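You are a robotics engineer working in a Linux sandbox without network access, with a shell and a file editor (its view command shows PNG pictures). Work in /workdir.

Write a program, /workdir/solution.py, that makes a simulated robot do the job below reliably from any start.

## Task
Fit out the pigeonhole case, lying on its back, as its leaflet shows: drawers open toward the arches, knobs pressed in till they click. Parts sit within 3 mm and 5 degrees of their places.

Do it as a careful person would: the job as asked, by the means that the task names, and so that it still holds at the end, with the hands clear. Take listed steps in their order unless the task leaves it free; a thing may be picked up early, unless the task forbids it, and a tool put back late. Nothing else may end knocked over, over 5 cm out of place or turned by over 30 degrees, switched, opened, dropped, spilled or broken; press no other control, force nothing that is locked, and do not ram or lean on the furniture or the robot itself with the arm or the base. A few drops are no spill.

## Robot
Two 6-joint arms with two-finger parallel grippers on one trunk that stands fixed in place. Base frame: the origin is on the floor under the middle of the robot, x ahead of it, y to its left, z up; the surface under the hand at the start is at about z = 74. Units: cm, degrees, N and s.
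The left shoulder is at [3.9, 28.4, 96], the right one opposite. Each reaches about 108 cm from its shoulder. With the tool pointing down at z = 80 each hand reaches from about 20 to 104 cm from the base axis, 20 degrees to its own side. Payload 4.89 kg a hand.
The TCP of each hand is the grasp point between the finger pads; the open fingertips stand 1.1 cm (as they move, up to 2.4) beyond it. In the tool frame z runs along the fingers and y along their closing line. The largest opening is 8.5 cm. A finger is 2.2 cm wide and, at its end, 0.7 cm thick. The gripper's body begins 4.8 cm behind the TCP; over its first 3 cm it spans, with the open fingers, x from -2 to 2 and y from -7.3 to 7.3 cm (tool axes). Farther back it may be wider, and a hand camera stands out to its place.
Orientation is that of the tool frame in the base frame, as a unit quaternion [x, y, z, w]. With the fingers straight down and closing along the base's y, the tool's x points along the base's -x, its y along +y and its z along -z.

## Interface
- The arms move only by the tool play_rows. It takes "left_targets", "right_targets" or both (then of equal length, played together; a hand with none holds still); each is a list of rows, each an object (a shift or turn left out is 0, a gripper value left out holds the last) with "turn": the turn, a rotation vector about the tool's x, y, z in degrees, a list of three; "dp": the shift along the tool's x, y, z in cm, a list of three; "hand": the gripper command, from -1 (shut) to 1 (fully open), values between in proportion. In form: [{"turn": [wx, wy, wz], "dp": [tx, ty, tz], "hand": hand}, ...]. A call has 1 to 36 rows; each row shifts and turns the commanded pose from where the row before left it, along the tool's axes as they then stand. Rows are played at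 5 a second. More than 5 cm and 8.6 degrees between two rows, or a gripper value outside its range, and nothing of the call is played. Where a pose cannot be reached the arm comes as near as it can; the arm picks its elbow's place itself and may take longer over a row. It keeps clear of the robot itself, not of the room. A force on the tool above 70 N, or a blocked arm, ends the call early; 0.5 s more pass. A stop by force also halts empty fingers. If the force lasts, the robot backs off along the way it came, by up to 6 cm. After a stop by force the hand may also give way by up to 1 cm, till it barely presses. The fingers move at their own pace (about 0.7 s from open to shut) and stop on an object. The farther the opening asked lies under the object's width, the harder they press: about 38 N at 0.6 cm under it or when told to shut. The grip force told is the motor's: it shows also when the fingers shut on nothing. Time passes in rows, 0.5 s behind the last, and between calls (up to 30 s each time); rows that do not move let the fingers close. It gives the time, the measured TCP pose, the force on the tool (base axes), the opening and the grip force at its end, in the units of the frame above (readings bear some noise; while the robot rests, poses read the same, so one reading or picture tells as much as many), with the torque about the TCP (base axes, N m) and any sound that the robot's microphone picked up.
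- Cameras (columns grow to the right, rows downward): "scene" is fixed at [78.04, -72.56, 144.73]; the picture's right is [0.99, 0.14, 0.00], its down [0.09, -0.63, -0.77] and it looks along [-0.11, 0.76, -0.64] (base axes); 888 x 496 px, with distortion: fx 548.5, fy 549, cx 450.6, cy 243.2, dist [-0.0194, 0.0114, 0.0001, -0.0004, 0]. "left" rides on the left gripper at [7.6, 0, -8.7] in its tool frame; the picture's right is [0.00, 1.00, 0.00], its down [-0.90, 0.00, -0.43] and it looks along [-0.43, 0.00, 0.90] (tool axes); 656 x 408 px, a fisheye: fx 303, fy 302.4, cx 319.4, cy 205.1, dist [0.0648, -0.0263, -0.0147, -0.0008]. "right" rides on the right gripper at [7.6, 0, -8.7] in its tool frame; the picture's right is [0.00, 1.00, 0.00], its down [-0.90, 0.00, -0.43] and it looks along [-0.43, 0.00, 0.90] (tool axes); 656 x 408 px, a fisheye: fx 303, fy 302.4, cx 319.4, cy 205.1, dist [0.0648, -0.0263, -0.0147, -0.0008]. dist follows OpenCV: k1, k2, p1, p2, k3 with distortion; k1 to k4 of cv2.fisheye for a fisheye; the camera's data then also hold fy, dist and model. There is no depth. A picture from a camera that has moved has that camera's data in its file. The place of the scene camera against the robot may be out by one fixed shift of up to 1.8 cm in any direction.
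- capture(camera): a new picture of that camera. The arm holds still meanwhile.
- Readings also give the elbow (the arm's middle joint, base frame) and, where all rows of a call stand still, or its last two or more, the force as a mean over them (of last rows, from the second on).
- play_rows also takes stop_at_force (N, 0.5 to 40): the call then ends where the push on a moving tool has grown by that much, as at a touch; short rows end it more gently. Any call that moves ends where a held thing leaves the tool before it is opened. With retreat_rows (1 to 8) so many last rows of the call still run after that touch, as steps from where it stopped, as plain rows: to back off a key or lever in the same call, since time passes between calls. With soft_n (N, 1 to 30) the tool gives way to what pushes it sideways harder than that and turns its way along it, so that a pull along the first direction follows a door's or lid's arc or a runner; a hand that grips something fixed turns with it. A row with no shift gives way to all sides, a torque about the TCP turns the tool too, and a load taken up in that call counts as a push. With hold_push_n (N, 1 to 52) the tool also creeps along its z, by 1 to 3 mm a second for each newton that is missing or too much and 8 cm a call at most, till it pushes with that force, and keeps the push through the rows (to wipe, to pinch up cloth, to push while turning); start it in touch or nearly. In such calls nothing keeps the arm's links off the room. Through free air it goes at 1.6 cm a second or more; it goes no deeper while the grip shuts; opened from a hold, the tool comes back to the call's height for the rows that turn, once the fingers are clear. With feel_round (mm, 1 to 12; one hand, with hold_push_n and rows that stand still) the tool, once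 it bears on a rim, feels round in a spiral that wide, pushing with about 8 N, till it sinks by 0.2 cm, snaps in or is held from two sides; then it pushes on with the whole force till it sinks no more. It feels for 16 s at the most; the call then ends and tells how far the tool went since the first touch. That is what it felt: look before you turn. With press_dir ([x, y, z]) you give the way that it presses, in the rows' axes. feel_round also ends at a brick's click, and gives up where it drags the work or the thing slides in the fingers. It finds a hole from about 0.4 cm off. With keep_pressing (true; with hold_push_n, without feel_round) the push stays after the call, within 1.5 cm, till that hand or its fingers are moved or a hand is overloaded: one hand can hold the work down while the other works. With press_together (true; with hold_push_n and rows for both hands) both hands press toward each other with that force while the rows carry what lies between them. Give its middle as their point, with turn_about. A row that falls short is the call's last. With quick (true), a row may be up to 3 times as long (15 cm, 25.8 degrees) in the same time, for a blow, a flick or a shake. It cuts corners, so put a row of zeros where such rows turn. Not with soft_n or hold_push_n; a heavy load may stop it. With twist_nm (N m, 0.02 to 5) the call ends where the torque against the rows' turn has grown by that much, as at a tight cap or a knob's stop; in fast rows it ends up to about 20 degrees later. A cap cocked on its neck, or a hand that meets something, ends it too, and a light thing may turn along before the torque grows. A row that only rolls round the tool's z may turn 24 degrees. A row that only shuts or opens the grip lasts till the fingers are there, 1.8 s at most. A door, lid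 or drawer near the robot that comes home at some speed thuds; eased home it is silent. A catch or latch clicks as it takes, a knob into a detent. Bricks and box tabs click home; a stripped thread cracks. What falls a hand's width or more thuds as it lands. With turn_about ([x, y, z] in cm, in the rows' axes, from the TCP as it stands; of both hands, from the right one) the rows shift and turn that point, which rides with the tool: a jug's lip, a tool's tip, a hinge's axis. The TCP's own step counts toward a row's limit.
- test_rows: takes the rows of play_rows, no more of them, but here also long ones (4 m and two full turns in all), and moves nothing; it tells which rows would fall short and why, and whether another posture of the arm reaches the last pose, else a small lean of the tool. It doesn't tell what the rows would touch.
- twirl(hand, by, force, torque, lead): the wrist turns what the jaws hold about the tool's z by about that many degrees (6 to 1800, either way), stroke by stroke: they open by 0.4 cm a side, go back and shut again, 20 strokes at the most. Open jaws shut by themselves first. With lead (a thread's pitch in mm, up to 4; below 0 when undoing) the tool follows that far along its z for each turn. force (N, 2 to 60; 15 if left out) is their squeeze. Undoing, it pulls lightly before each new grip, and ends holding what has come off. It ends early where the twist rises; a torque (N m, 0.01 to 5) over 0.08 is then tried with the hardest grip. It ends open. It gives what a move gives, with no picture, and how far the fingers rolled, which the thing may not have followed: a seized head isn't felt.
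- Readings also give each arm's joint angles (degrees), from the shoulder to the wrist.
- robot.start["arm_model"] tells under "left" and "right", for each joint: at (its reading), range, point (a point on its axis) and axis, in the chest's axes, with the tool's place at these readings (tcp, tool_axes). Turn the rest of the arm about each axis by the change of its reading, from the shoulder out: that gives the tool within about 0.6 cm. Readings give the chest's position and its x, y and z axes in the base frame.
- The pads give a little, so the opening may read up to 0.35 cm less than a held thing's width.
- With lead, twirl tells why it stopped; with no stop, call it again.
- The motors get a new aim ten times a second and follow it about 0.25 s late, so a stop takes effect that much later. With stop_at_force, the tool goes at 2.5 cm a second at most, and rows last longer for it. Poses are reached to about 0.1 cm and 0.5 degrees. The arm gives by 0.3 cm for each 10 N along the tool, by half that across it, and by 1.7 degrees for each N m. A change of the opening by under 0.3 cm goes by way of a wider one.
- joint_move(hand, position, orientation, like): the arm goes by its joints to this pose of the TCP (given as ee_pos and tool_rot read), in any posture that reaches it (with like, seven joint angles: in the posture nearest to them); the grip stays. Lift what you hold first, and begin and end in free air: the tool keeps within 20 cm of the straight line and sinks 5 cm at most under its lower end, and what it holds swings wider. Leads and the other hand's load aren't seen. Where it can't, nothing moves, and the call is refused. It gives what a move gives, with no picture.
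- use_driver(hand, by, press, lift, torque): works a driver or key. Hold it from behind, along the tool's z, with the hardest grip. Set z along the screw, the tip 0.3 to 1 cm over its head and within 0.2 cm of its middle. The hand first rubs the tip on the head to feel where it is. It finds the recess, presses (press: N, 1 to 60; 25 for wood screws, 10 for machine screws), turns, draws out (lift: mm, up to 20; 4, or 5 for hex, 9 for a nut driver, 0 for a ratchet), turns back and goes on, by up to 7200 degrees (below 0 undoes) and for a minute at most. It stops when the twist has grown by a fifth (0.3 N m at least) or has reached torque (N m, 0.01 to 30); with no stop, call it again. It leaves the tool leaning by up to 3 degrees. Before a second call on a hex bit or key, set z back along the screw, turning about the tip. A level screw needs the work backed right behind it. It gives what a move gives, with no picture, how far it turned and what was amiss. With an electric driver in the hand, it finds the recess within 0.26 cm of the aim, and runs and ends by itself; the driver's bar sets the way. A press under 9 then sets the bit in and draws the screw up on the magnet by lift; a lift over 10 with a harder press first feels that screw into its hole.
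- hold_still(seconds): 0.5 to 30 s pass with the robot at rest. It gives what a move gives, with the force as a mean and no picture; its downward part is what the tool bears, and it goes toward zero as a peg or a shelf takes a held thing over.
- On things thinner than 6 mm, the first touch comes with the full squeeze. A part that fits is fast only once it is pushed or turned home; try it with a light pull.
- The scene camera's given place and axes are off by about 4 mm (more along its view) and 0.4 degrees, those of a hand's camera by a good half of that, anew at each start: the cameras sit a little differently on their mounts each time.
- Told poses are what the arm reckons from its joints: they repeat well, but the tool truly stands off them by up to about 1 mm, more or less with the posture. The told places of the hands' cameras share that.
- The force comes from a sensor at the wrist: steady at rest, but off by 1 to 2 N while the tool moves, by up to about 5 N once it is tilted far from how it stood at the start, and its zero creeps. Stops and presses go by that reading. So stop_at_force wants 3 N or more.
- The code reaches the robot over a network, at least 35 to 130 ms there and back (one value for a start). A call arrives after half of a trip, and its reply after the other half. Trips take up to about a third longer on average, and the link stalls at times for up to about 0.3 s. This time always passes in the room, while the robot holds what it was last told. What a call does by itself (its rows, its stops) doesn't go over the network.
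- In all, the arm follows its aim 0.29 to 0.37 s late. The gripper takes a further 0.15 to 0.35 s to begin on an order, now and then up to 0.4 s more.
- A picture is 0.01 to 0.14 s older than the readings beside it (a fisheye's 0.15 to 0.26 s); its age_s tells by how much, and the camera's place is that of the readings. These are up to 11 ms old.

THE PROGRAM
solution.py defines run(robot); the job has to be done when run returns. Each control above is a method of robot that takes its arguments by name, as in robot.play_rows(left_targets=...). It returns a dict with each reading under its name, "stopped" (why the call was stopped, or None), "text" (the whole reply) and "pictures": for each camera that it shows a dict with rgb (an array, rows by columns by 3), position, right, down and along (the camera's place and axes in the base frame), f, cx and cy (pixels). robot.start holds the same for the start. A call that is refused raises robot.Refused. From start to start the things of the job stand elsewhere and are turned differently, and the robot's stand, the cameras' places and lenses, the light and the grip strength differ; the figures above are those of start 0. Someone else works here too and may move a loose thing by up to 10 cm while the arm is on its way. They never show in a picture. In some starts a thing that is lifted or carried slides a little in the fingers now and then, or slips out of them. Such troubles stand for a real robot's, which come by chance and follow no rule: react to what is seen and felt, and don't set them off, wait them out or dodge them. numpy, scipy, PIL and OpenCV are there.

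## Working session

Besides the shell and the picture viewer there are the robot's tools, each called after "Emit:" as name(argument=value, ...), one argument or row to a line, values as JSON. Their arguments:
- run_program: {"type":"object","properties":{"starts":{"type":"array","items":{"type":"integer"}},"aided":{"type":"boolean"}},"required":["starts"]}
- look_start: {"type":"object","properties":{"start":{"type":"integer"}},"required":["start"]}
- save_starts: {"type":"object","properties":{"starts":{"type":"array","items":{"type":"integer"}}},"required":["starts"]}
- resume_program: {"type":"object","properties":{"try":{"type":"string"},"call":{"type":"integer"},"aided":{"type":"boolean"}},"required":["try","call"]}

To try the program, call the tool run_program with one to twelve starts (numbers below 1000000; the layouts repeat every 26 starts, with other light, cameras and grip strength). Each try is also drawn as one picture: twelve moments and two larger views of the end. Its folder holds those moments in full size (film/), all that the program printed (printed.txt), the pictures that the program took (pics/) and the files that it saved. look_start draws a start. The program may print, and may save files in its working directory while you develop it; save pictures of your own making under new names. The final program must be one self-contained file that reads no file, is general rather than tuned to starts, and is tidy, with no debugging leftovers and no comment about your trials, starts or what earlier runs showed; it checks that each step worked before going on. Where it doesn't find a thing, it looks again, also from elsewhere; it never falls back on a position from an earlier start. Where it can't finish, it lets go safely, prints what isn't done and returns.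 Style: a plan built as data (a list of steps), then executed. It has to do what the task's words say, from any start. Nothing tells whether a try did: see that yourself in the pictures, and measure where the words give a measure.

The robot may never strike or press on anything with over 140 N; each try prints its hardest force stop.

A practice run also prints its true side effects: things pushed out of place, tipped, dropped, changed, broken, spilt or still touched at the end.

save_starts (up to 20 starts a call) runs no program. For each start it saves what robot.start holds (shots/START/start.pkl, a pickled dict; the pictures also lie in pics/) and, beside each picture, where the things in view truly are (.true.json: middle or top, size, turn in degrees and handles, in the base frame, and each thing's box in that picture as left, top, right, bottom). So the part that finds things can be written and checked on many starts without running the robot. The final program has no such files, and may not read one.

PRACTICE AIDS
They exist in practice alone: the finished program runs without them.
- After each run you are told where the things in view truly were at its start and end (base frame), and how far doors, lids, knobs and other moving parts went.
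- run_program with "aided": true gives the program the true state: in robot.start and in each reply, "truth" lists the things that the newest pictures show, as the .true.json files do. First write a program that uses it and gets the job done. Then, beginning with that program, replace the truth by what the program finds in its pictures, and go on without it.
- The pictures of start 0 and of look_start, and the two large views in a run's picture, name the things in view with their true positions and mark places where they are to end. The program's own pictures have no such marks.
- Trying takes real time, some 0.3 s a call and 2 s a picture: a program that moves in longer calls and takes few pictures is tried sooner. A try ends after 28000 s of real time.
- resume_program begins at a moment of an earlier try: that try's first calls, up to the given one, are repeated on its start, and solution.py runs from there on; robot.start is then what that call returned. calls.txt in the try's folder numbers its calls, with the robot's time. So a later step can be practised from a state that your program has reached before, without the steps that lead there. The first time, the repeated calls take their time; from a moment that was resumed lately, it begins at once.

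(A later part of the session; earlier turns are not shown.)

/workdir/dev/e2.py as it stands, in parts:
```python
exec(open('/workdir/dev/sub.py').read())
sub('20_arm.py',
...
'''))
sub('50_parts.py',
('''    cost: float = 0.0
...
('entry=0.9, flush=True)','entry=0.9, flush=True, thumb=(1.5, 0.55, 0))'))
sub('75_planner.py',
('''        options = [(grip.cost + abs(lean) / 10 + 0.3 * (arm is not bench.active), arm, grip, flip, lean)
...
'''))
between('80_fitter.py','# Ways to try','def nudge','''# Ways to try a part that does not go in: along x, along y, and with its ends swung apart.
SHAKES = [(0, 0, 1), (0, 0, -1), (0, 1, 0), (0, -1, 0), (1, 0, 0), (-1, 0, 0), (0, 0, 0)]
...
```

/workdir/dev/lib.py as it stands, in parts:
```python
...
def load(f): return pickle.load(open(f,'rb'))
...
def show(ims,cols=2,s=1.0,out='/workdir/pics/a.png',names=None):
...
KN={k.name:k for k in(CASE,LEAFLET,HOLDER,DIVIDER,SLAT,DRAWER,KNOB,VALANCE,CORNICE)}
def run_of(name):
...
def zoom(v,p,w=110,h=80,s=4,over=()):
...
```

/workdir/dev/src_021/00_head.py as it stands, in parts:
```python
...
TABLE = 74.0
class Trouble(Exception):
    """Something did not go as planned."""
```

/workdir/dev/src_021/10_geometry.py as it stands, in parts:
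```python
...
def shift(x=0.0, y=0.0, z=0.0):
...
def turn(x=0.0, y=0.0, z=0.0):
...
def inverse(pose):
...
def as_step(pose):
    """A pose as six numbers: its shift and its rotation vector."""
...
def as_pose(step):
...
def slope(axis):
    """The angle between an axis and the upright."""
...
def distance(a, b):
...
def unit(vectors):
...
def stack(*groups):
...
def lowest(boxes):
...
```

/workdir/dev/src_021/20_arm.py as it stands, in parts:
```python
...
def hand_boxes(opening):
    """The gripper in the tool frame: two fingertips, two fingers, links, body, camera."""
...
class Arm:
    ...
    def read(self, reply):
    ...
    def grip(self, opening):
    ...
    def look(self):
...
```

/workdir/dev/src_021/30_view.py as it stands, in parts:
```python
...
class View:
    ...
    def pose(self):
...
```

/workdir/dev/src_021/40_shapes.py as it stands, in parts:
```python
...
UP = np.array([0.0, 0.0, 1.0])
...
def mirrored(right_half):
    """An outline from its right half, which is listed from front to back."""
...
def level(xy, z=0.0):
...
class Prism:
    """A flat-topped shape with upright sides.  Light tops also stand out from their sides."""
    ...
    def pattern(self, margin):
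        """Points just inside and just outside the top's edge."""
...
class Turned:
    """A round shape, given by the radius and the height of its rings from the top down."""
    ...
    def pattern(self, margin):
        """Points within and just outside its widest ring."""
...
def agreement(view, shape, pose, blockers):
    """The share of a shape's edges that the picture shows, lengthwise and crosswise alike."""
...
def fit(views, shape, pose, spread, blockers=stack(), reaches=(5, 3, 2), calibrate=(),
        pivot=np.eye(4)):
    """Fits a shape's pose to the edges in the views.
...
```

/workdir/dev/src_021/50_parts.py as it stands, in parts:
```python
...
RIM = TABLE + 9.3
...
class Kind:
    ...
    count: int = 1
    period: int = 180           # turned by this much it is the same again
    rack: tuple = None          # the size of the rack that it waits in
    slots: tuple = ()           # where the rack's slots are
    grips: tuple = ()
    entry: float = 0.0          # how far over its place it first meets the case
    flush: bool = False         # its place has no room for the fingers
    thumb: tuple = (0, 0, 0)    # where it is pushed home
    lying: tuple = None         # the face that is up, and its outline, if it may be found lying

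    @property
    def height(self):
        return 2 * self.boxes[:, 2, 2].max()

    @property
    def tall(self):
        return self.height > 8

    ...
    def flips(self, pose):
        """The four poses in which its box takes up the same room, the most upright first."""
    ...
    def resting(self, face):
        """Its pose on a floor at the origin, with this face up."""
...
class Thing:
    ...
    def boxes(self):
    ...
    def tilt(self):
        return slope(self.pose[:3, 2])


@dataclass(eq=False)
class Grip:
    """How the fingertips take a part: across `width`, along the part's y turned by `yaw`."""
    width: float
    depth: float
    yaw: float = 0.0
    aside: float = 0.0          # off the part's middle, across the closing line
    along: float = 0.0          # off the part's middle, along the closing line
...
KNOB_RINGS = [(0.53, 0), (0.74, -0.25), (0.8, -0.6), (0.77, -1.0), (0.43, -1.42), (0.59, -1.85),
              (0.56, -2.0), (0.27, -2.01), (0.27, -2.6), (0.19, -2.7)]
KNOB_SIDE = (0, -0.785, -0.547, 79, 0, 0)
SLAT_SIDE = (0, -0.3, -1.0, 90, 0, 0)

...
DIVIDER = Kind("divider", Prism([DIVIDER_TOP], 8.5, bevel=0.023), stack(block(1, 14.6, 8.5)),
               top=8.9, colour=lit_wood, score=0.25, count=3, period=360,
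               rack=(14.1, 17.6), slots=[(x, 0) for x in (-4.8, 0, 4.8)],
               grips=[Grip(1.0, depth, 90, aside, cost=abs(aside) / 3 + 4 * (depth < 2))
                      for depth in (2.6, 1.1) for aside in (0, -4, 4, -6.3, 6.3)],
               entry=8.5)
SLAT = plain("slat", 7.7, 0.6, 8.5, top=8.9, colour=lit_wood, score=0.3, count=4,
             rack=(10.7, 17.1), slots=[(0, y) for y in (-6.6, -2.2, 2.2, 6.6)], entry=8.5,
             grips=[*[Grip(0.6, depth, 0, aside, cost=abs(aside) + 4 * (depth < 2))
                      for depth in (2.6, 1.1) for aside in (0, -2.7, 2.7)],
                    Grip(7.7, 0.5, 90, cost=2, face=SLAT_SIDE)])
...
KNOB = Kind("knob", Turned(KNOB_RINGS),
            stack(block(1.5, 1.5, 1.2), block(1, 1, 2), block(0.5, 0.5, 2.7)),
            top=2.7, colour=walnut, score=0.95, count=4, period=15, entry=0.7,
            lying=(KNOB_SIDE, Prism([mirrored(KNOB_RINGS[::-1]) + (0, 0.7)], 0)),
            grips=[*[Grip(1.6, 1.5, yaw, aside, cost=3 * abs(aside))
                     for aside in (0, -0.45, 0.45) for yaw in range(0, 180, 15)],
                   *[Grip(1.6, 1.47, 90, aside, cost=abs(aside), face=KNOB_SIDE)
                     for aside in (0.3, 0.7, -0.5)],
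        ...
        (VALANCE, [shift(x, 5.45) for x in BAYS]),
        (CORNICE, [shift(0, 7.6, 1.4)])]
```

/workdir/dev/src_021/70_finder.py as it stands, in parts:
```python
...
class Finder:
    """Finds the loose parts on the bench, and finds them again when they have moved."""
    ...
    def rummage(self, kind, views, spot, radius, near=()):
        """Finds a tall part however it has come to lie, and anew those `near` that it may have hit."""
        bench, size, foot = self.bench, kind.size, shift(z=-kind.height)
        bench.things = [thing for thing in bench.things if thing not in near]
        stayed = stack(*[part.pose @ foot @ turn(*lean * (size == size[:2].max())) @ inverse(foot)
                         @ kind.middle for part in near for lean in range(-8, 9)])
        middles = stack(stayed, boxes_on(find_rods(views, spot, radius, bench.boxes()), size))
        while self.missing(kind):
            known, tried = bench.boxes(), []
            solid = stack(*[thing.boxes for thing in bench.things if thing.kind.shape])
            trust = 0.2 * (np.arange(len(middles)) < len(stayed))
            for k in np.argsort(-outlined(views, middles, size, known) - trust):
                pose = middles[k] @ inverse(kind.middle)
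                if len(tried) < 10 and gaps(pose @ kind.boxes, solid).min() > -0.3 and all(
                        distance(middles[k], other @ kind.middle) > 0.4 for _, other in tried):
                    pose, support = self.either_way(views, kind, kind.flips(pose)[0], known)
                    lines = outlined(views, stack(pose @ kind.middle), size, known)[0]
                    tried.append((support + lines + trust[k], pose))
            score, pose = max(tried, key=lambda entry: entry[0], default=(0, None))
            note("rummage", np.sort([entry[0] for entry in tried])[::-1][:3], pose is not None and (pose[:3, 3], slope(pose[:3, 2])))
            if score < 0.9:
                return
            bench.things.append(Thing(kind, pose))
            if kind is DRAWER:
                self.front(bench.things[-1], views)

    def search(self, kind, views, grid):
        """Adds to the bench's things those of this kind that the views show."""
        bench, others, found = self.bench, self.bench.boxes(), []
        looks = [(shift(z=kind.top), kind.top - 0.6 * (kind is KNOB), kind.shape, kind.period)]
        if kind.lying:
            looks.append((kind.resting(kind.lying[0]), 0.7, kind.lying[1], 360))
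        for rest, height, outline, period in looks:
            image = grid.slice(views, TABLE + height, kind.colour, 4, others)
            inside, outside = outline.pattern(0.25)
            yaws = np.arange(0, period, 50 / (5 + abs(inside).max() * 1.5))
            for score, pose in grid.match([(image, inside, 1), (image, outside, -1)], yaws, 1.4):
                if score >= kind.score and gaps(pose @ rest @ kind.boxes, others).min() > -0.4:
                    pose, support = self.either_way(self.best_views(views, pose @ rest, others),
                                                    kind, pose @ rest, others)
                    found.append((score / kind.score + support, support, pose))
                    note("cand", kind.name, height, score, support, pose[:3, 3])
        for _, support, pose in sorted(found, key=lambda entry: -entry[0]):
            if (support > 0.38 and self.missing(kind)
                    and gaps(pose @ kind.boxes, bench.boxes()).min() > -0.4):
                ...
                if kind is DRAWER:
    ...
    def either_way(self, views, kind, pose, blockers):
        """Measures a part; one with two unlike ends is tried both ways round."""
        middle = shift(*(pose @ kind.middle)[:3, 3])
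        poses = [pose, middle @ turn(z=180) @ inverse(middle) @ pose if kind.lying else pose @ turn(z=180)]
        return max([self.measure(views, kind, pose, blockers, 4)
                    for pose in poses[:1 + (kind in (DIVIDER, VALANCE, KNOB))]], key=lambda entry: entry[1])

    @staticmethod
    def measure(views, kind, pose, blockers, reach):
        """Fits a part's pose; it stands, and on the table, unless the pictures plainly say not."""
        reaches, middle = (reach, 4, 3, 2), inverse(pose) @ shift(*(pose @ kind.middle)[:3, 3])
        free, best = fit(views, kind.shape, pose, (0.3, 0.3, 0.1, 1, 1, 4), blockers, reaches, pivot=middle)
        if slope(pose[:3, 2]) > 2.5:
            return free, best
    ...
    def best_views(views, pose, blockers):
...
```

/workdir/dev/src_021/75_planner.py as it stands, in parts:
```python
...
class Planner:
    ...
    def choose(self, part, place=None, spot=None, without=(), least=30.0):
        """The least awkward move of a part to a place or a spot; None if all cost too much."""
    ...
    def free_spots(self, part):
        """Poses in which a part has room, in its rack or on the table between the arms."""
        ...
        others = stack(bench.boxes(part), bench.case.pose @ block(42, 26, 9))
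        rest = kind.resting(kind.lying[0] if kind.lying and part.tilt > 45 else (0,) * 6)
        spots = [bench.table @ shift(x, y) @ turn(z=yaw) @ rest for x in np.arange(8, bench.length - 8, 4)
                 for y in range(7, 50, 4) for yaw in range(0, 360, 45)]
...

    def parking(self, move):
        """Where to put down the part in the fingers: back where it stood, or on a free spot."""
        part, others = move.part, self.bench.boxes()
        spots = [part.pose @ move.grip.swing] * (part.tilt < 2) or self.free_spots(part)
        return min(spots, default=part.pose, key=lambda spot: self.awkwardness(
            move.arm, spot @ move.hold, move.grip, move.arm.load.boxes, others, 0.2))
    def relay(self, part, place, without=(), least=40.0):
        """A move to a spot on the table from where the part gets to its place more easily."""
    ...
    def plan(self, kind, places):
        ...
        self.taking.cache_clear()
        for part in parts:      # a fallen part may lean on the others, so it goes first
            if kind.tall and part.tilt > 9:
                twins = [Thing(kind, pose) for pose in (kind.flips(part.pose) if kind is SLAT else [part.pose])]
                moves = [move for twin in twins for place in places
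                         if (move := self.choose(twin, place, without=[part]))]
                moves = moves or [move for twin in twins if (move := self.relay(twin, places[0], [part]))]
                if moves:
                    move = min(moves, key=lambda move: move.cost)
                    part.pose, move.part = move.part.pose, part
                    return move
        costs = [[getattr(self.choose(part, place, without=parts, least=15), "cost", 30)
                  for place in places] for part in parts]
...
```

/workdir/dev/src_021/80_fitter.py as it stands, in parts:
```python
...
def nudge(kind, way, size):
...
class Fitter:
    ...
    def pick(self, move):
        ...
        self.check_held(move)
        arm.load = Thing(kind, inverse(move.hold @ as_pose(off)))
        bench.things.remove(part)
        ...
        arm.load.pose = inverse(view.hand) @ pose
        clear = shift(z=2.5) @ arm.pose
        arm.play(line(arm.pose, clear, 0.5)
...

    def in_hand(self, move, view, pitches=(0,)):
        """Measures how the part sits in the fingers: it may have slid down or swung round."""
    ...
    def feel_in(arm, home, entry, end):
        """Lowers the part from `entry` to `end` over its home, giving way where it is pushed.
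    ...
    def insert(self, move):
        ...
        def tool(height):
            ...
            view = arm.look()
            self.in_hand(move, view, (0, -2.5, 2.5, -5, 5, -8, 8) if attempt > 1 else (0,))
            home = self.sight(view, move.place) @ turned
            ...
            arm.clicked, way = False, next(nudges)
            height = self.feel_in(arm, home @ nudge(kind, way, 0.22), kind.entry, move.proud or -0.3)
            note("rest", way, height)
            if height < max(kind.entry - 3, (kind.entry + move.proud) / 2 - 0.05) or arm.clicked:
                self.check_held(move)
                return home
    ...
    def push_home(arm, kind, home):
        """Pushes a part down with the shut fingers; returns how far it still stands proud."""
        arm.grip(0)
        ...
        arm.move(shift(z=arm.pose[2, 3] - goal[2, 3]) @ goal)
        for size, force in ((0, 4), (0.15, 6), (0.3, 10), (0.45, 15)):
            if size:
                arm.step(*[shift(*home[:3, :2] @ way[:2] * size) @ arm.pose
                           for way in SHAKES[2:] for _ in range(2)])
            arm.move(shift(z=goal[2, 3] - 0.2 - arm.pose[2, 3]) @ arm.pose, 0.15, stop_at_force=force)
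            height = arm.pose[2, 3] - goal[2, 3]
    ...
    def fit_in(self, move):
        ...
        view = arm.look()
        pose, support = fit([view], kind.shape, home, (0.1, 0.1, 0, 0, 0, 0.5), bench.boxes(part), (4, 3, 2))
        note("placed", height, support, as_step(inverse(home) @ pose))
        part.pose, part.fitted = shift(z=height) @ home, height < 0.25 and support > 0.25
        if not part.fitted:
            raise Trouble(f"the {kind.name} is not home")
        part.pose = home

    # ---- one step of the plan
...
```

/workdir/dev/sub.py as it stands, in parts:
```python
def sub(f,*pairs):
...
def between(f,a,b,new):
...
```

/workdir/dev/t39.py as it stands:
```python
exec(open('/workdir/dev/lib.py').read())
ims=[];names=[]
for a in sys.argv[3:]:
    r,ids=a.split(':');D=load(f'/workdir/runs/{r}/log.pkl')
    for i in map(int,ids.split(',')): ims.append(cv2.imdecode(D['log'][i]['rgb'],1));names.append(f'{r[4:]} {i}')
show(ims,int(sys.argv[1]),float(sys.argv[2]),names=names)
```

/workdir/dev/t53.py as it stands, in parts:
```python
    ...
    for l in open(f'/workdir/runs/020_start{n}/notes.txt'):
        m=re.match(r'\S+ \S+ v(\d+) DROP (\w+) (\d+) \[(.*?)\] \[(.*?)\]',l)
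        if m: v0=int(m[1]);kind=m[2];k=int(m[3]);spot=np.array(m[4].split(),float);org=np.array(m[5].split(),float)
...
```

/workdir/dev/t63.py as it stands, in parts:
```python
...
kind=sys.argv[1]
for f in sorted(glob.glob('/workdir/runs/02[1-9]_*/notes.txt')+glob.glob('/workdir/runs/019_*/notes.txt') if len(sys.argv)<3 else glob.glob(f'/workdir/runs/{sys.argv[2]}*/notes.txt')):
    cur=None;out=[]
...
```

```bash
cd /workdir; export OMP_NUM_THREADS=1; cat > dev/t65.py <<'E'
exec(open('/workdir/dev/lib.py').read())
import re
for f in sorted(glob.glob('/workdir/runs/'+sys.argv[1]+'*/log.pkl')):
    D=load(f);L=D['log']
    cs=lambda d:[p for n,p,_,_ in d['state']['things'] if n=='case'][0]
    first=[k for k,d in enumerate(L) if d['tag'].startswith('pick')][0]
    C=cs(L[first]);out={}
    for k,d in enumerate(L[:-1]):
        if d['tag'].startswith('insert') and not L[k+1]['tag'].startswith('insert'):
            out.setdefault(d['load'][0],[]).append(as_step(inverse(C)@cs(L[k+1]))[[0,1,5]])
    txt=open(f.replace('log.pkl','notes.txt')).read().split('\n')
    s=f.split('/')[-2][9:]
    for k,v in out.items(): s+=f' {k[:3]} '+str(np.mean(v,0)).replace('0.','.')
    if 'cornice' in out:
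        fe=[l for l in txt if 'feel' in l][-1];pl=[l for l in txt if 'placed' in l][-1]
        g=lambda l:np.array(re.search(r'\[(.*?)\]',l).group(1).split(),float)[[0,1,5]]
        s+=f'\n      feel {g(fe)} placed {g(pl)}'
    print(s)
E
python dev/t65.py 021; python dev/t39.py 2 1 021_start50:155,156 021_start26:149,150
```

```text
26 div [.03 .04 .06] sla [-.    .02 -.03] dra [.05 .05 .06] kno [ .04  .05 -.03] val [ .03  .06 -.04] cor [-.03  .06 -.01]
      feel [ 0.05 -0.04  0.01] placed [-0.   -0.02 -0.09]
27 div [-.08 -.    .17]
29 div [ .01 -.01 -.01] sla [-.   -.03 -.07] dra [ .01 -.02 -.03] kno [-.01 -.04 -.04] val [ .01  .   -.05] cor [-.09 -.02  .14]
      feel [ 0.08  0.07 -0.06] placed [-0.    0.05  0.11]
31 div [ .03  .02 -.02] sla [ .   -.01 -.09] dra [ .01 -.    .06] kno [ .02 -.02 -.17] val [ .02  .02 -.16] cor [ .    .07 -.01]
      feel [-0.02 -0.02 -0.12] placed [-0.   -0.05 -0.8 ]
36 div [-.01  .03  .03] sla [.02 .03 .03] dra [.01 .04 .  ] kno [ .02 -.    .1 ] val [-.02  .01  .02] cor [-.02  .01 -.21]
      feel [-0.01  0.11 -0.09] placed [ 0.    0.07 -0.21]
39 div [-.    .01  .03] sla [-.02  .01 -.09] dra [-.03  .    .04] kno [-.02  .   -.09] val [-.01 -.02 -.03] cor [-.02  .04 -.09]
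      feel [-0.04  0.07 -0.17] placed [ 0.    0.   -0.34]
40 div [-.13 -.09  .15] sla [-.02 -.04  .02] dra [-.17 -.11  .13] kno [-.02 -.05  .02] val [-.09 -.09  .14] cor [-.06  .09 -.03]
      feel [-0.01 -0.03 -0.14] placed [ 0.    0.1  -0.19]
42 div [.02 .01 .02] sla [ .01 -.01 -.04] dra [ .01  .01 -.05] kno [ .02 -.   -.06] val [ .01  .   -.  ] cor [-.01  .01  .08]
      feel [ 0.06 -0.    0.06] placed [-0.   -0.06 -0.19]
44 div [ .01 -.03 -.14] sla [ .03 -.   -.  ] dra [-.07 -.02 -.11] kno [ .   -.06 -.05] val [-.   -.02 -.05] cor [ .04 -.07  .08]
      feel [ 0.02  0.16 -0.02] placed [-0.    0.07  0.23]
46 div [ .01  .1  -.04] sla [-.01  .09  .03] dra [-.03  .11  .02] kno [ .04  .09 -.03] val [.02 .07 .04] cor [ .02 -.04 -.11]
      feel [-0.09  0.12  0.13] placed [-0.    0.03  0.2 ]
49 div [-.19 -.08 -.  ] sla [-.06 -.03 -.04] dra [-.19 -.09  .06]
50 div [.01 .   .01] sla [ .    .01 -.05] dra [-.03  .06 -.06] kno [ .03 -.   -.06] val [-.    .05 -.06] cor [ .06 -.09 -.5 ]
      feel [-0.07 -0.04  0.13] placed [ 0.    0.1  -0.12]
```

View /workdir/pics/a.png

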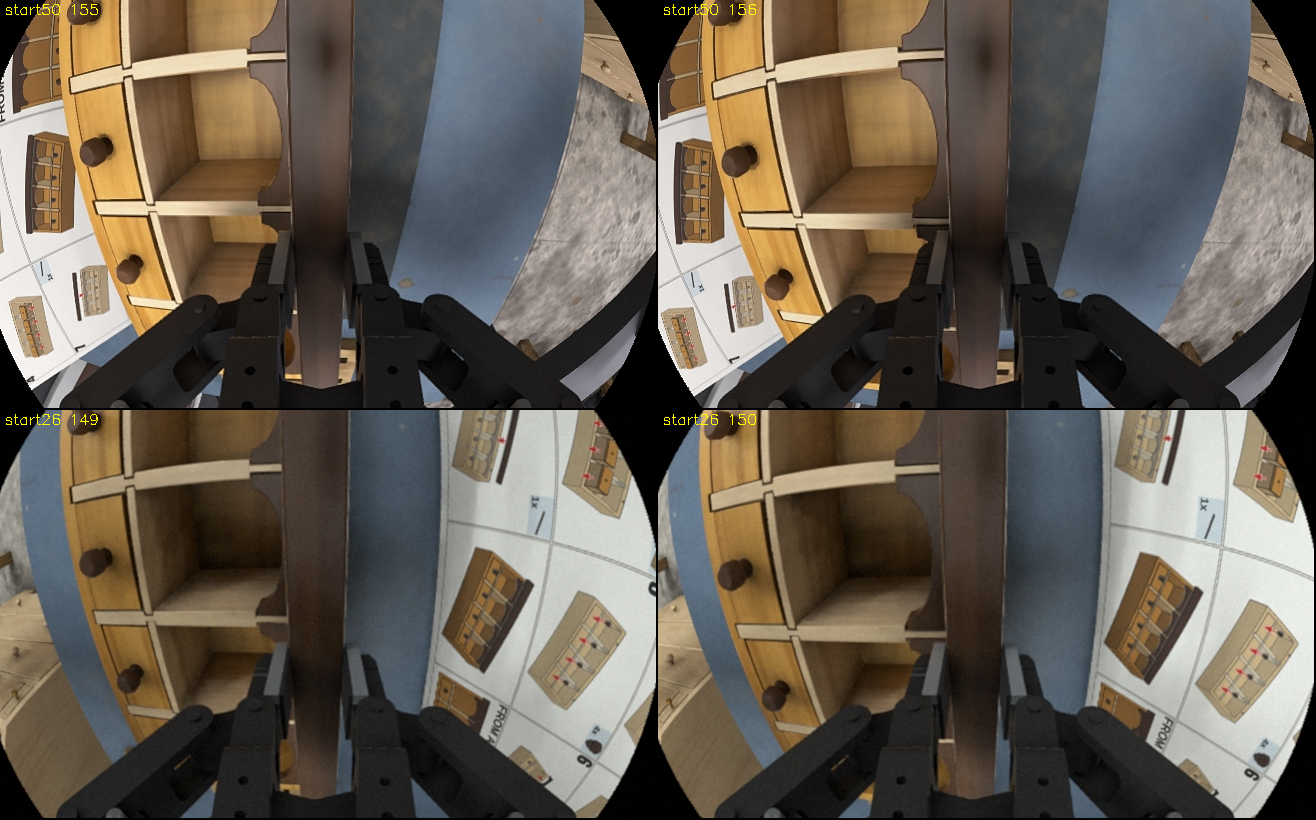

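```bash
cd /workdir; export OMP_NUM_THREADS=1; cat > dev/t66.py <<'E'
exec(open('/workdir/dev/lib.py').read())
def note(*a): pass
V,arms,D=run_of('021_start27')
part=min([t for t in V[46].things if t.kind is DIVIDER],key=lambda t:distance(t.pose,V[46].hand))
others=stack(*[t.boxes for t in V[46].things if t is not part])
for ids in([46],[46,47],[47]):
  for reach in(2,3,4,6):
    p,s=Finder.measure([V[i] for i in ids],DIVIDER,part.pose,others,reach)
    print(ids,reach,round(s,2),as_step(inverse(part.pose)@p),round(agreement(V[ids[-1]],DIVIDER.shape,p,others),2))
  print('prior',round(agreement(V[ids[-1]],DIVIDER.shape,part.pose,others),2))
p,s=Finder.measure([V[46]],DIVIDER,part.pose,others,6)
show([zoom(V[46],part.pose[:3,3],60,130,3,[(DIVIDER.shape,q)]) for q in(part.pose,p)]+[zoom(V[47],(320,220),60,170,2.3,[(DIVIDER.shape,q)]) for q in(part.pose,p)],4)
E
python dev/t66.py
```

```text
[46] 2 0.77 [-0.04  0.45 -0.02 -0.71 -1.61 -0.06] 0.53
[46] 3 0.85 [-0.04  0.2   0.03 -1.72 -1.52 -0.03] 0.83
[46] 4 0.84 [-0.04  0.2   0.04 -1.73 -1.56 -0.01] 0.83
[46] 6 0.78 [-0.04  0.63 -0.04 -0.66 -1.57 -0.03] 0.79
prior 0.46
[46, 47] 2 0.57 [-0.04 -0.01  0.05  0.01 -1.4  -0.07] 0.57
[46, 47] 3 0.57 [-0.04 -0.02  0.04 -0.03 -1.42 -0.08] 0.57
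[46, 47] 4 0.65 [-0.04 -0.02  0.04 -0.15  1.59 -0.03] 0.57
[46, 47] 6 0.64 [-0.04 -0.02  0.04 -0.13  1.57 -0.03] 0.57
prior 0.38
[47] 2 0.54 [-0.06 -0.03  0.02 -0.05  0.2  -0.97] 0.53
[47] 3 0.54 [-0.06 -0.02  0.02 -0.03  0.19 -0.96] 0.53
[47] 4 0.54 [-0.06 -0.02  0.02 -0.04  0.19 -0.97] 0.53
[47] 6 0.6 [-0.05 -0.02  0.03 -0.17  1.59 -0.2 ] 0.58
prior 0.38
```

View /workdir/pics/a.png

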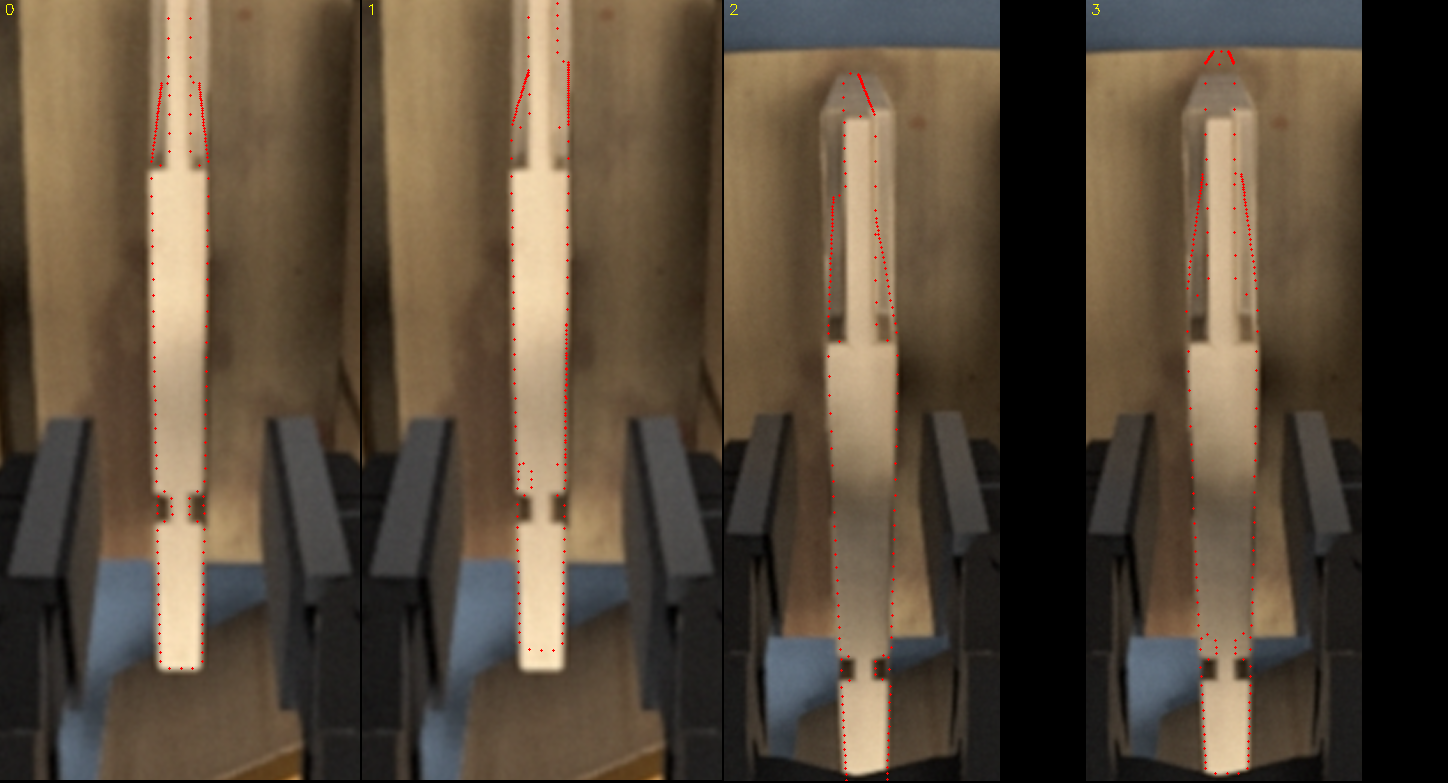

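```bash
cd /workdir; export OMP_NUM_THREADS=1; cat dev/sub.py; cat > dev/e3.py <<'E'
exec(open('/workdir/dev/sub.py').read())
sub('70_finder.py',
('''        """Fits a part's pose; it stands, and on the table, unless the pictures plainly say not."""
        reaches, middle = (reach, 4, 3, 2), inverse(pose) @ shift(*(pose @ kind.middle)[:3, 3])
        free, best = fit(views, kind.shape, pose, (0.3, 0.3, 0.1, 1, 1, 4), blockers, reaches, pivot=middle)
''','''        """Fits a part's pose; it stands, and on the table, unless several views plainly say not."""
        reaches, middle = (reach, 4, 3, 2), inverse(pose) @ shift(*(pose @ kind.middle)[:3, 3])
        tilt = len(views) > 2
        free, best = fit(views, kind.shape, pose, (0.3, 0.3, 0.1, tilt, tilt, 4), blockers, reaches,
                         pivot=middle)
'''))
E
python dev/e3.py; python dev/t66.py
```

```text
def sub(f,*pairs):
    f='/workdir/src/'+f;s=open(f).read()
    for a,b in pairs:
        assert s.count(a)==1,(f,a,s.count(a))
        s=s.replace(a,b)
    open(f,'w').write(s)
def between(f,a,b,new):
    f='/workdir/src/'+f;s=open(f).read();i=s.index(a);j=s.index(b,i) if b else len(s)
    open(f,'w').write(s[:i]+new+s[j:])
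[46] 2 0.54 [-0.04  0.2   0.06  0.   -0.   -0.03] 0.38
[46] 3 0.55 [-0.04  0.19  0.06  0.   -0.   -0.04] 0.39
[46] 4 0.55 [-0.04  0.19  0.06  0.   -0.   -0.04] 0.39
[46] 6 0.51 [-0.04  0.18  0.04  0.   -0.01 -0.06] 0.39
prior 0.46
[46, 47] 2 0.44 [-0.05  0.02  0.08 -0.01  0.03  0.26] 0.43
[46, 47] 3 0.44 [-0.05  0.02  0.07 -0.01  0.03  0.27] 0.44
[46, 47] 4 0.44 [-0.05  0.01  0.06 -0.01  0.03  0.27] 0.47
[46, 47] 6 0.5 [-0.04  0.16  0.17  0.   -0.01 -0.08] 0.33
prior 0.38
[47] 2 0.55 [-0.05 -0.02  0.03  0.02 -0.09 -0.8 ] 0.55
[47] 3 0.55 [-0.05 -0.02  0.03  0.02 -0.09 -0.8 ] 0.55
[47] 4 0.54 [-0.05 -0.02  0.03  0.02 -0.09 -0.79] 0.55
[47] 6 0.34 [-0.06 -0.02  0.04 -0.    0.03  0.25] 0.5
prior 0.38
```

```bash
cd /workdir; export OMP_NUM_THREADS=1; cat > dev/e3.py <<'E'
exec(open('/workdir/dev/sub.py').read())
between('40_shapes.py','        self.corners = []\n','\n    def pattern(self, margin):\n        """Points just inside','''        hull = cv2.convexHull(np.float32(outlines[0]))[:, 0]
        ways = level(unit(np.roll(hull, -1, 0) - hull))
        self.corners = [([*corner, -depth], np.cross(before, UP), np.cross(after, UP))
                        for corner, before, after in zip(hull, np.roll(ways, 1, 0), ways)
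                        for depth in np.arange(0.25, height - 0.1, spacing)
                        if np.cross(before, after)[2] > 0.7]
''')
E
python dev/e3.py; python dev/t66.py; cat > dev/t67.py <<'E'
exec(open('/workdir/dev/lib.py').read())
def note(*a): pass
K=KN[sys.argv[1]]
for f in sorted(glob.glob('/workdir/runs/'+sys.argv[2]+'*/log.pkl')):
    V,arms,D=run_of(f.split('/')[-2])
    for i,v in enumerate(V[:-3]):
        if v.tag.startswith('pick') and V[i+2].tag.startswith('pick') and V[i+2].load and V[i+2].load.kind is K:
            part=min([t for t in v.things if t.kind is K],key=lambda t:distance(t.pose,V[i+1].hand))
            others=stack(*[t.boxes for t in v.things if t is not part])
            p1,s1=Finder.measure([v],K,part.pose,others,6);p2,s2=Finder.measure(V[i:i+2],K,p1,others,6)
            old=V[i+2].hand@V[i+2].load.pose
            p3,s3=fit([V[i+2]],K.shape,old,(.07,.03,0,0,0,0),others,pivot=K.grips[0].pivot)
            s=f'{f.split("/")[-2][9:]} {i} {s1:.2f} {s2:.2f} vs prior {as_step(inverse(part.pose)@p2)[[0,1,2,5]]} vs old {as_step(inverse(old)@p2)[[0,1,2,5]]} shut {s3:.2f} {as_step(inverse(old)@p3)[:2]}'
            if V[i+4].load: s+=f' held {agreement(V[i+4],K.shape,V[i+4].hand@V[i+4].load.pose,others):.2f}'
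            print(s.replace('0.','.'))
E
python dev/t67.py divider 021
```

```text
[46] 2 0.68 [-0.05  0.    0.06 -0.    0.03  0.22] 0.73
[46] 3 0.68 [-0.05  0.    0.06 -0.    0.02  0.21] 0.73
[46] 4 0.69 [-0.05  0.01  0.06 -0.    0.03  0.21] 0.73
[46] 6 0.69 [-0.05  0.01  0.06 -0.    0.03  0.21] 0.73
prior 0.5
[46, 47] 2 0.63 [-0.04 -0.01  0.05 -0.    0.    0.03] 0.57
[46, 47] 3 0.64 [-0.04 -0.01  0.05 -0.    0.    0.02] 0.57
[46, 47] 4 0.65 [-0.04 -0.01  0.05 -0.    0.    0.02] 0.57
[46, 47] 6 0.65 [-0.04 -0.01  0.05 -0.    0.    0.02] 0.57
prior 0.33
[47] 2 0.55 [-0.06 -0.02  0.04  0.02 -0.09 -0.8 ] 0.54
[47] 3 0.54 [-0.06 -0.02  0.04  0.02 -0.1  -0.82] 0.54
[47] 4 0.49 [-0.05 -0.02  0.03  0.   -0.02 -0.15] 0.56
[47] 6 0.5 [-0.05 -0.02  0.03  0.   -0.02 -0.15] 0.55
prior 0.33
26 27 .93 .86 vs prior [-.02  .08  .    .1 ] vs old [-.01  .   -.    .08] shut .93 [ .03 -.02] held .73
26 33 .95 .88 vs prior [-.01  .08  .    .03] vs old [-.02  .   -.    .04] shut .77 [-.01  .  ] held .74
26 39 .94 .92 vs prior [-.    .1   .   -.11] vs old [ .02  .    .   -.07] shut .72 [-.02  .  ] held .74
27 28 .99 .90 vs prior [.02 .08 .   .11] vs old [ .02  .   -.   -.03] shut .90 [.03 .  ] held .73
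27 34 .97 .88 vs prior [.01 .08 .   .05] vs old [ .02  .    .   -.08] shut .82 [ .01 -.02]
27 46 .69 .63 vs prior [-.04 -.01  .06  .05] vs old [ .12 -.65  .11  .35] shut .77 [-.03  .05] held .32
29 28 .94 .85 vs prior [ .    .08  .   -.18] vs old [-.02 -.    .   -.45] shut .90 [-.04  .  ] held .85
29 34 .93 .83 vs prior [-.01  .03  .   -.16] vs old [-.02  .   -.   -.04] shut .85 [-.01  .01] held .78
29 40 .92 .92 vs prior [-.02  .07  .   -.02] vs old [ .01 -.   -.   -.45] shut .86 [-.02 -.01] held .71
31 28 .98 .90 vs prior [-.07  .04  .    .02] vs old [-.01  .01 -.    .12] shut .96 [.01 .01] held .84
31 34 .99 .90 vs prior [-.04  .06  .    .21] vs old [ .04  .   -.    .3 ] shut .90 [ .01 -.02] held .87
31 40 .95 .89 vs prior [-.03  .03  .   -.06] vs old [-.05  .    .   -.09] shut .95 [ .01 -.05] held .92
36 24 .97 .89 vs prior [-.06 -.05  .   -.2 ] vs old [ .02  .   -.    .01] shut .70 [-.05 -.  ] held .93
36 30 1.00 .90 vs prior [-.05 -.05  .   -.19] vs old [ .05 -.01 -.    .11] shut .99 [-.06  .01] held .91
36 36 .99 .88 vs prior [-.02 -.02  .   -.36] vs old [-.08  .   -.   -.17] shut .96 [-.04 -.  ] held .76
39 22 1.00 .90 vs prior [ .   -.05  .    .16] vs old [.02 .   .   .01] shut .89 [-.03 -.02] held .91
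39 28 .98 .89 vs prior [ .   -.01  .    .19] vs old [-.03 -.   -.    .11] shut .92 [-.02  .01] held .86
39 34 1.00 .89 vs prior [ .   -.    .    .14] vs old [ .02  .   -.   -.08] shut .94 [-.03  .  ] held .89
40 28 .96 .92 vs prior [ .01 -.02  .    .11] vs old [ .04 -.    .    .32] shut 1.00 [-.01  .01] held .83
40 34 1.00 .87 vs prior [ .02 -.01  .    .25] vs old [ .03  .   -.    .04] shut .95 [-.01 -.  ] held .83
40 40 1.00 .89 vs prior [-.   -.02  .   -.02] vs old [ .03 -.01 -.    .21] shut .94 [-.01 -.02] held .89
42 27 1.00 .89 vs prior [-.06  .03  .   -.15] vs old [ .01  .    .   -.1 ] shut .90 [-.03  .02] held .73
42 33 1.00 .89 vs prior [-.03  .05  .   -.42] vs old [-.03  .   -.   -.43] shut .96 [-.03 -.02] held .67
42 39 .99 .88 vs prior [-.02  .01  .   -.13] vs old [.07 .   .   .29] shut .79 [-.    .01] held .70
44 29 .99 .92 vs prior [-.06  .02  .   -.06] vs old [-.01 -.   -.   -.23] shut .92 [-.04 -.01] held .78
44 35 1.00 .91 vs prior [-.04  .05  .   -.24] vs old [-.   -.    .    .11] shut 1.00 [-.01 -.01] held .73
44 41 1.00 .90 vs prior [-.    .04  .    .02] vs old [-.08  .    .   -.41] shut .97 [-.03  .01] held .76
46 27 .92 .74 vs prior [-.01  .03  .   -.09] vs old [-.04  .   -.   -.24] shut .79 [.01 .02] held .79
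46 33 .99 .85 vs prior [ .02  .06  .   -.04] vs old [-.07  .   -.   -.07] shut .97 [ .01 -.04] held .85
46 39 .97 .85 vs prior [-.    .06  .   -.08] vs old [ .06 -.   -.   -.23] shut .82 [-.02  .03] held .87
49 37 .95 .90 vs prior [-.04  .03  .   -.19] vs old [-.03 -.01 -.   -.03] shut .94 [-.03  .01] held .91
49 43 .93 .76 vs prior [-.02  .04  .    .02] vs old [-.05 -.   -.   -.27] shut .89 [-.06 -.02] held .90
49 49 .95 .83 vs prior [-.02  .05  .   -.14] vs old [.   .   .   .01] shut .98 [-.04 -.02] held .90
50 30 .98 .85 vs prior [ .   -.06  .    .07] vs old [ .01 -.   -.    .17] shut 1.00 [-.02 -.01] held .69
50 36 .98 .89 vs prior [ .02 -.07  .   -.26] vs old [.04 .   .   .23] shut .96 [-.02  .01] held .74
50 42 .83 .75 vs prior [ .05 -.02  .   -.36] vs old [-.01 -.01 -.    .04] shut .82 [.02 .03] held .30
```

```bash
cd /workdir; export OMP_NUM_THREADS=1; cat > dev/e3.py <<'E'
exec(open('/workdir/dev/sub.py').read())
sub('50_parts.py',
('''    lying: tuple = None         # the face that is up, and its outline, if it may be found lying
''','''    fallen: tuple = ()          # other ways to rest: the face that is up, the outline, its period
'''),
('''SLAT_SIDE = (0, -0.3''','''KNOB_FOOT = (0, 0, -2.7, 180, 0, 0)
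SLAT_SIDE = (0, -0.3'''),
('''            lying=(KNOB_SIDE, Prism([mirrored(KNOB_RINGS[::-1]) + (0, 0.7)], 0)),
            grips=[*[Grip(1.6, 1.5, yaw, aside, cost=3 * abs(aside))
                     for aside in (0, -0.45, 0.45) for yaw in range(0, 180, 15)],
''','''            fallen=[(KNOB_SIDE, Prism([mirrored(KNOB_RINGS[::-1]) + (0, 0.7)], 0), 360),
                    (KNOB_FOOT, Turned(KNOB_RINGS), 1)],
            grips=[*[Grip(1.6, 1.5, yaw, aside, cost=3 * abs(aside), slack=0.25)
                     for aside in (0, -0.45, 0.45) for yaw in range(0, 180, 15)],
                   Grip(1.6, 2.55, 90, risk=np.inf, face=KNOB_FOOT, slack=0.6),
'''),
('shift(0, 7.6, 1.4)','shift(0, 7.65, 1.4)'))
sub('70_finder.py',
('''        looks = [(shift(z=kind.top), kind.top - 0.6 * (kind is KNOB), kind.shape, kind.period)]
        if kind.lying:
            looks.append((kind.resting(kind.lying[0]), 0.7, kind.lying[1], 360))
''','''        looks = [(shift(z=kind.top), kind.top - 0.6 * (kind is KNOB), kind.shape, kind.period),
                 *[(kind.resting(face), 0.7, outline, period) for face, outline, period in kind.fallen]]
'''),
('''                    pose, support = self.either_way(self.best_views(views, pose @ rest, others),
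                                                    kind, pose @ rest, others)
                    found.append((score / kind.score + support, support, pose))
                    note("cand", kind.name, height, score, support, pose[:3, 3])
''','''                    seeing = self.best_views(views, pose @ rest, others)
                    pose, support = self.either_way(seeing, kind, pose @ rest, others)
                    found.append((score / kind.score + support - 0.5 * (len(seeing) < 2), support, pose))
                    note("cand", kind.name, len(seeing), score, support, pose[:3, 3], slope(pose[:3, 2]))
'''),
('''        poses = [pose, middle @ turn(z=180) @ inverse(middle) @ pose if kind.lying else pose @ turn(z=180)]
''','''        poses = [pose, middle @ turn(z=180) @ inverse(middle) @ pose if kind.fallen else pose @ turn(z=180)]
'''))
sub('75_planner.py',
('''        rest = kind.resting(kind.lying[0] if kind.lying and part.tilt > 45 else (0,) * 6)
''','''        tilt = min(part.tilt, 100) if kind.fallen and part.tilt > 45 else 0
        rest = kind.resting((0, 0, 0, tilt, 0, 0))
'''),
('''        spots = [part.pose @ move.grip.swing] * (part.tilt < 2) or self.free_spots(part)
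''','''        spots = self.free_spots(part) if self.astray(part) else [part.pose @ move.grip.swing]
'''),
('''    def parking(self, move):''','''    @staticmethod
    def astray(part):
        """Whether a part leans, stands on its head or has stuck on its way in."""
        return part.tilt > (135 if part.kind.fallen else 4) or lowest(part.boxes) > TABLE + 0.7

    def parking(self, move):'''),
('''        for part in parts:      # a fallen part may lean on the others, so it goes first
            if kind.tall and part.tilt > 9:
                twins = [Thing(kind, pose) for pose in (kind.flips(part.pose) if kind is SLAT else [part.pose])]
                moves = [move for twin in twins for place in places
                         if (move := self.choose(twin, place, without=[part]))]
                moves = moves or [move for twin in twins if (move := self.relay(twin, places[0], [part]))]
                if moves:
                    move = min(moves, key=lambda move: move.cost)
                    part.pose, move.part = move.part.pose, part
                    return move
''','''        for part in filter(self.astray, parts):     # it may be in the others' way, so it goes first
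            twins = [Thing(kind, pose) for pose in part.twins]
            moves = [move for twin in twins for place in places
                     if (move := self.choose(twin, place, without=[part]))]
            moves = moves or [move for twin in twins if (move := self.relay(twin, places[0], [part]))]
            if moves:
                move = min(moves, key=lambda move: move.cost)
                part.pose, move.part = move.part.pose, part
                return move
'''))
sub('50_parts.py',
('''        return slope(self.pose[:3, 2])

''','''        return slope(self.pose[:3, 2])

    @property
    def twins(self):
        """The poses that cannot be told from its own, and offer other grips."""
        if self.kind is KNOB:
            return [self.pose @ turn(z=yaw) for yaw in range(0, 360, 45)]
        return self.kind.flips(self.pose) if self.kind is SLAT else [self.pose]

'''))
between('80_fitter.py','        arm.load = Thing(kind, inverse(move.hold @ as_pose(off)))','        clear = shift(z=2.5)','''        view, spread = arm.look(), (0.07, 0.03, 0, kind is KNOB, 0, 0)
        pose, support = fit([view], kind.shape, view.hand @ inverse(move.hold @ as_pose(off)), spread,
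                            others, pivot=grip.pivot)
        note("shut", arm.opening, off, support, as_step(move.hold @ as_pose(off) @ inverse(view.hand) @ pose))
        if support < 0.15:
            raise Trouble(f"the {kind.name} is not seen in the fingers")
        arm.load = Thing(kind, inverse(view.hand) @ pose)
        bench.things.remove(part)
''')
between('80_fitter.py','    def in_hand(','        score, pose = max(tried','''    def in_hand(self, move, view, doubtful):
        """Measures how the part sits in the fingers: it may have slid or swung round."""
        kind, pivot, others = move.part.kind, move.grip.pivot, self.bench.boxes()
        last, spread = view.hand @ move.arm.load.pose, (0.02, 0.03, 0.06, kind is KNOB, 1, 0)
        slides, pitches = [(0, z) for z in np.arange(0, min(move.grip.depth, 1.1), 0.25)], [0]
        if doubtful:
            slides += [(x, 0) for x in (-0.6, -0.3, 0.3, 0.6)]
            pitches += [-2.5, 2.5, -5, 5, -8, 8]
        tried = []
        for (x, z), pitch in itertools.product(slides, pitches):
            guess = shift(z=-z) @ last @ pivot @ shift(x) @ turn(y=pitch) @ inverse(pivot)
            pose = fit([view], kind.shape, guess, spread, others, (4, 3, 2), pivot=pivot)[0]
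            doubt = 0.15 * bool(x or z) + 0.015 * abs(pitch)
            tried.append((agreement(view, kind.shape, pose, others) - doubt, pose))
''')
sub('80_fitter.py',
('self.in_hand(move, view, (0, -2.5, 2.5, -5, 5, -8, 8) if attempt > 1 else (0,))','self.in_hand(move, view, attempt > 1)'),
('''            height = self.feel_in(arm, home @ nudge(kind, way, 0.22), kind.entry, move.proud or -0.3)
            note("rest", way, height)
            if height < max(kind.entry - 3, (kind.entry + move.proud) / 2 - 0.05) or arm.clicked:
''','''            end, deep = move.proud or -0.3, 0.33
            if kind.flush:      # it is in once the fingertips are down on the rim
                end = RIM - lowest(tool(0) @ hand_boxes(move.grip.width)[:2])
                deep = end + 0.16
            height = self.feel_in(arm, home @ nudge(kind, way, 0.22), kind.entry, end)
            note("rest", way, end, height)
            if height < max(kind.entry - 3, deep) or arm.clicked:
'''),
('''        """Pushes a part down with the shut fingers; returns how far it still stands proud."""''','''        """Pushes a part down with the shut fingers; returns how far over its home they meet it."""'''),
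('''        for size, force in ((0, 4), (0.15, 6), (0.3, 10), (0.45, 15)):
''','''        for size, force in ((0, 4), (0.15, 6), (0.3, 10), (0.45, 15))[:4 if kind.tall else 2]:
'''),
('goal[2, 3] - 0.2 - arm.pose[2, 3]','goal[2, 3] - 0.45 - arm.pose[2, 3]'),
('''        pose, support = fit([view], kind.shape, home, (0.1, 0.1, 0, 0, 0, 0.5), bench.boxes(part), (4, 3, 2))
        note("placed", height, support, as_step(inverse(home) @ pose))
        part.pose, part.fitted = shift(z=height) @ home, height < 0.25 and support > 0.25
        if not part.fitted:
            raise Trouble(f"the {kind.name} is not home")
        part.pose = home
''','''        part.pose = home if height < 0.25 else shift(z=height) @ home
        pose, support = fit([view], kind.shape, part.pose, (0.1, 0.1, 0, 0, 0, 0.5), bench.boxes(part), (4, 3, 2))
        note("placed", height, support, as_step(inverse(home) @ pose))
        if height < -0.3 or support < 0.25:
            raise Trouble(f"the {kind.name} is not in its place")
        part.fitted = height < 0.25     # one that has stuck is taken out and fitted again
'''))
E
python dev/e3.py; grep -n "lying" src/*.py; cat dev/t58.py; cat dev/t27.py
```

```text
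exec(open('/workdir/dev/lib.py').read())
def note(*a): pass
drops=load('/workdir/dev/drops.pkl')
for n in map(int,sys.argv[1:]):
    VV,arms,D=run_of(f'020_start{n}');R=load(f'/workdir/dev/rum{n}.pkl')
    for i,th in R.items():
        K=KN[drops[i][3]];b=Bench(FakeRobot(start_of(n)));b.arms=list(arms.values());st=D['end'];b.table=st['table'];b.length=st['length'];b.room=st['room'];b.unknown=st['unknown'];b.calibrated=b.arms;b.active=b.arms[0]
        b.things=[Thing(KN.get(k) or Kind(k,None,bx),p,f) for k,p,f,bx in th];b.case=b.things[0]
        for k in (DIVIDER,SLAT): b.slots[k]=[t.pose for t in VV[27].things if t.kind is k]
        P=Planner(b);parts=[t for t in b.things if t.kind is K];o=f'{i} {n} {K.name} tilts {[round(p.tilt) for p in parts]}:';T=time.time();places=list(dict(PLAN)[K])
        for leg in range(6):
            parts=[t for t in b.things if t.kind is K and not t.fitted]
            if not parts or max(p.tilt for p in parts)<3: break
            try: m=P.plan(K,places)
            except Trouble: o+=' FAIL';break
            home=m.place is not None;g=m.grip
            o+=f' [t{m.part.tilt:.0f} {m.arm.name[0]} G{g.width},{g.depth},{g.aside} tool {slope(-(m.part.pose@m.hold)[:3,2]):.0f}/{slope(-(m.goal@m.hold)[:3,2]):.0f} c{m.cost:.0f} p{m.proud}]'+('' if home else '>')
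            b.things.remove(m.part);b.things.append(Thing(K,m.goal,home));b.active=m.arm
            places=[p for p in places if p is not m.place]
        print(o,f'{time.time()-T:.0f}s',flush=True)
exec(open('/workdir/dev/lib.py').read())
def note(*a): pass
def world(n):
    b=bench_of(n);b.things=[];b.unknown=stack();r=0;b.active=b.arms[0]
    for k,p in load(f'/workdir/dev/found{n}.pkl'):
        if k=='rack': kind=Kind('rack',None,stack(block(*(DIVIDER,SLAT)[r].rack,1.9,top=-7)));r+=1
        else: kind=KN[k]
        if kind is DRAWER: p=min([tpose(t) for t in truth(n) if 'drawer' in t['name']],key=lambda q:distance(p,q))
        b.things.append(Thing(kind,p))
    b.case=b.things[0];return b
if __name__=='__main__':
  for n in map(int,sys.argv[1:]):
    b=world(n);P=Planner(b);o=f'{n}:';T=time.time()
    for kind,places in PLAN:
        o+=' '+kind.name[:3].upper();places=list(places)
        for leg in range(9):
            parts=[t for t in b.things if t.kind is kind and not t.fitted]
            if not parts: break
            try: m=P.plan(kind,places)
            except Trouble: o+=' FAIL';break
            home=m.place is not None
            lean=round(np.degrees(np.arcsin((m.part.pose@m.hold)[2,0])))
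            o+=' '+m.arm.name[0]+(f'{lean}' if lean else '')+(f'a{m.grip.aside}' if m.grip.aside else '')+(f's{m.grip.slew}' if m.grip.slew else '')+('L' if any(m.grip.face) else '')+(f'w' if m.grip.width!=kind.grips[0].width else '')+(f'({m.cost:.0f})' if m.cost>2.5 else '')+('' if home else '>')
            b.things.remove(m.part);b.things.append(Thing(kind,m.goal,home));b.active=m.arm
            places=[p for p in places if p is not m.place]
    print(o,f'{time.time()-T:.0f}s',flush=True)
```

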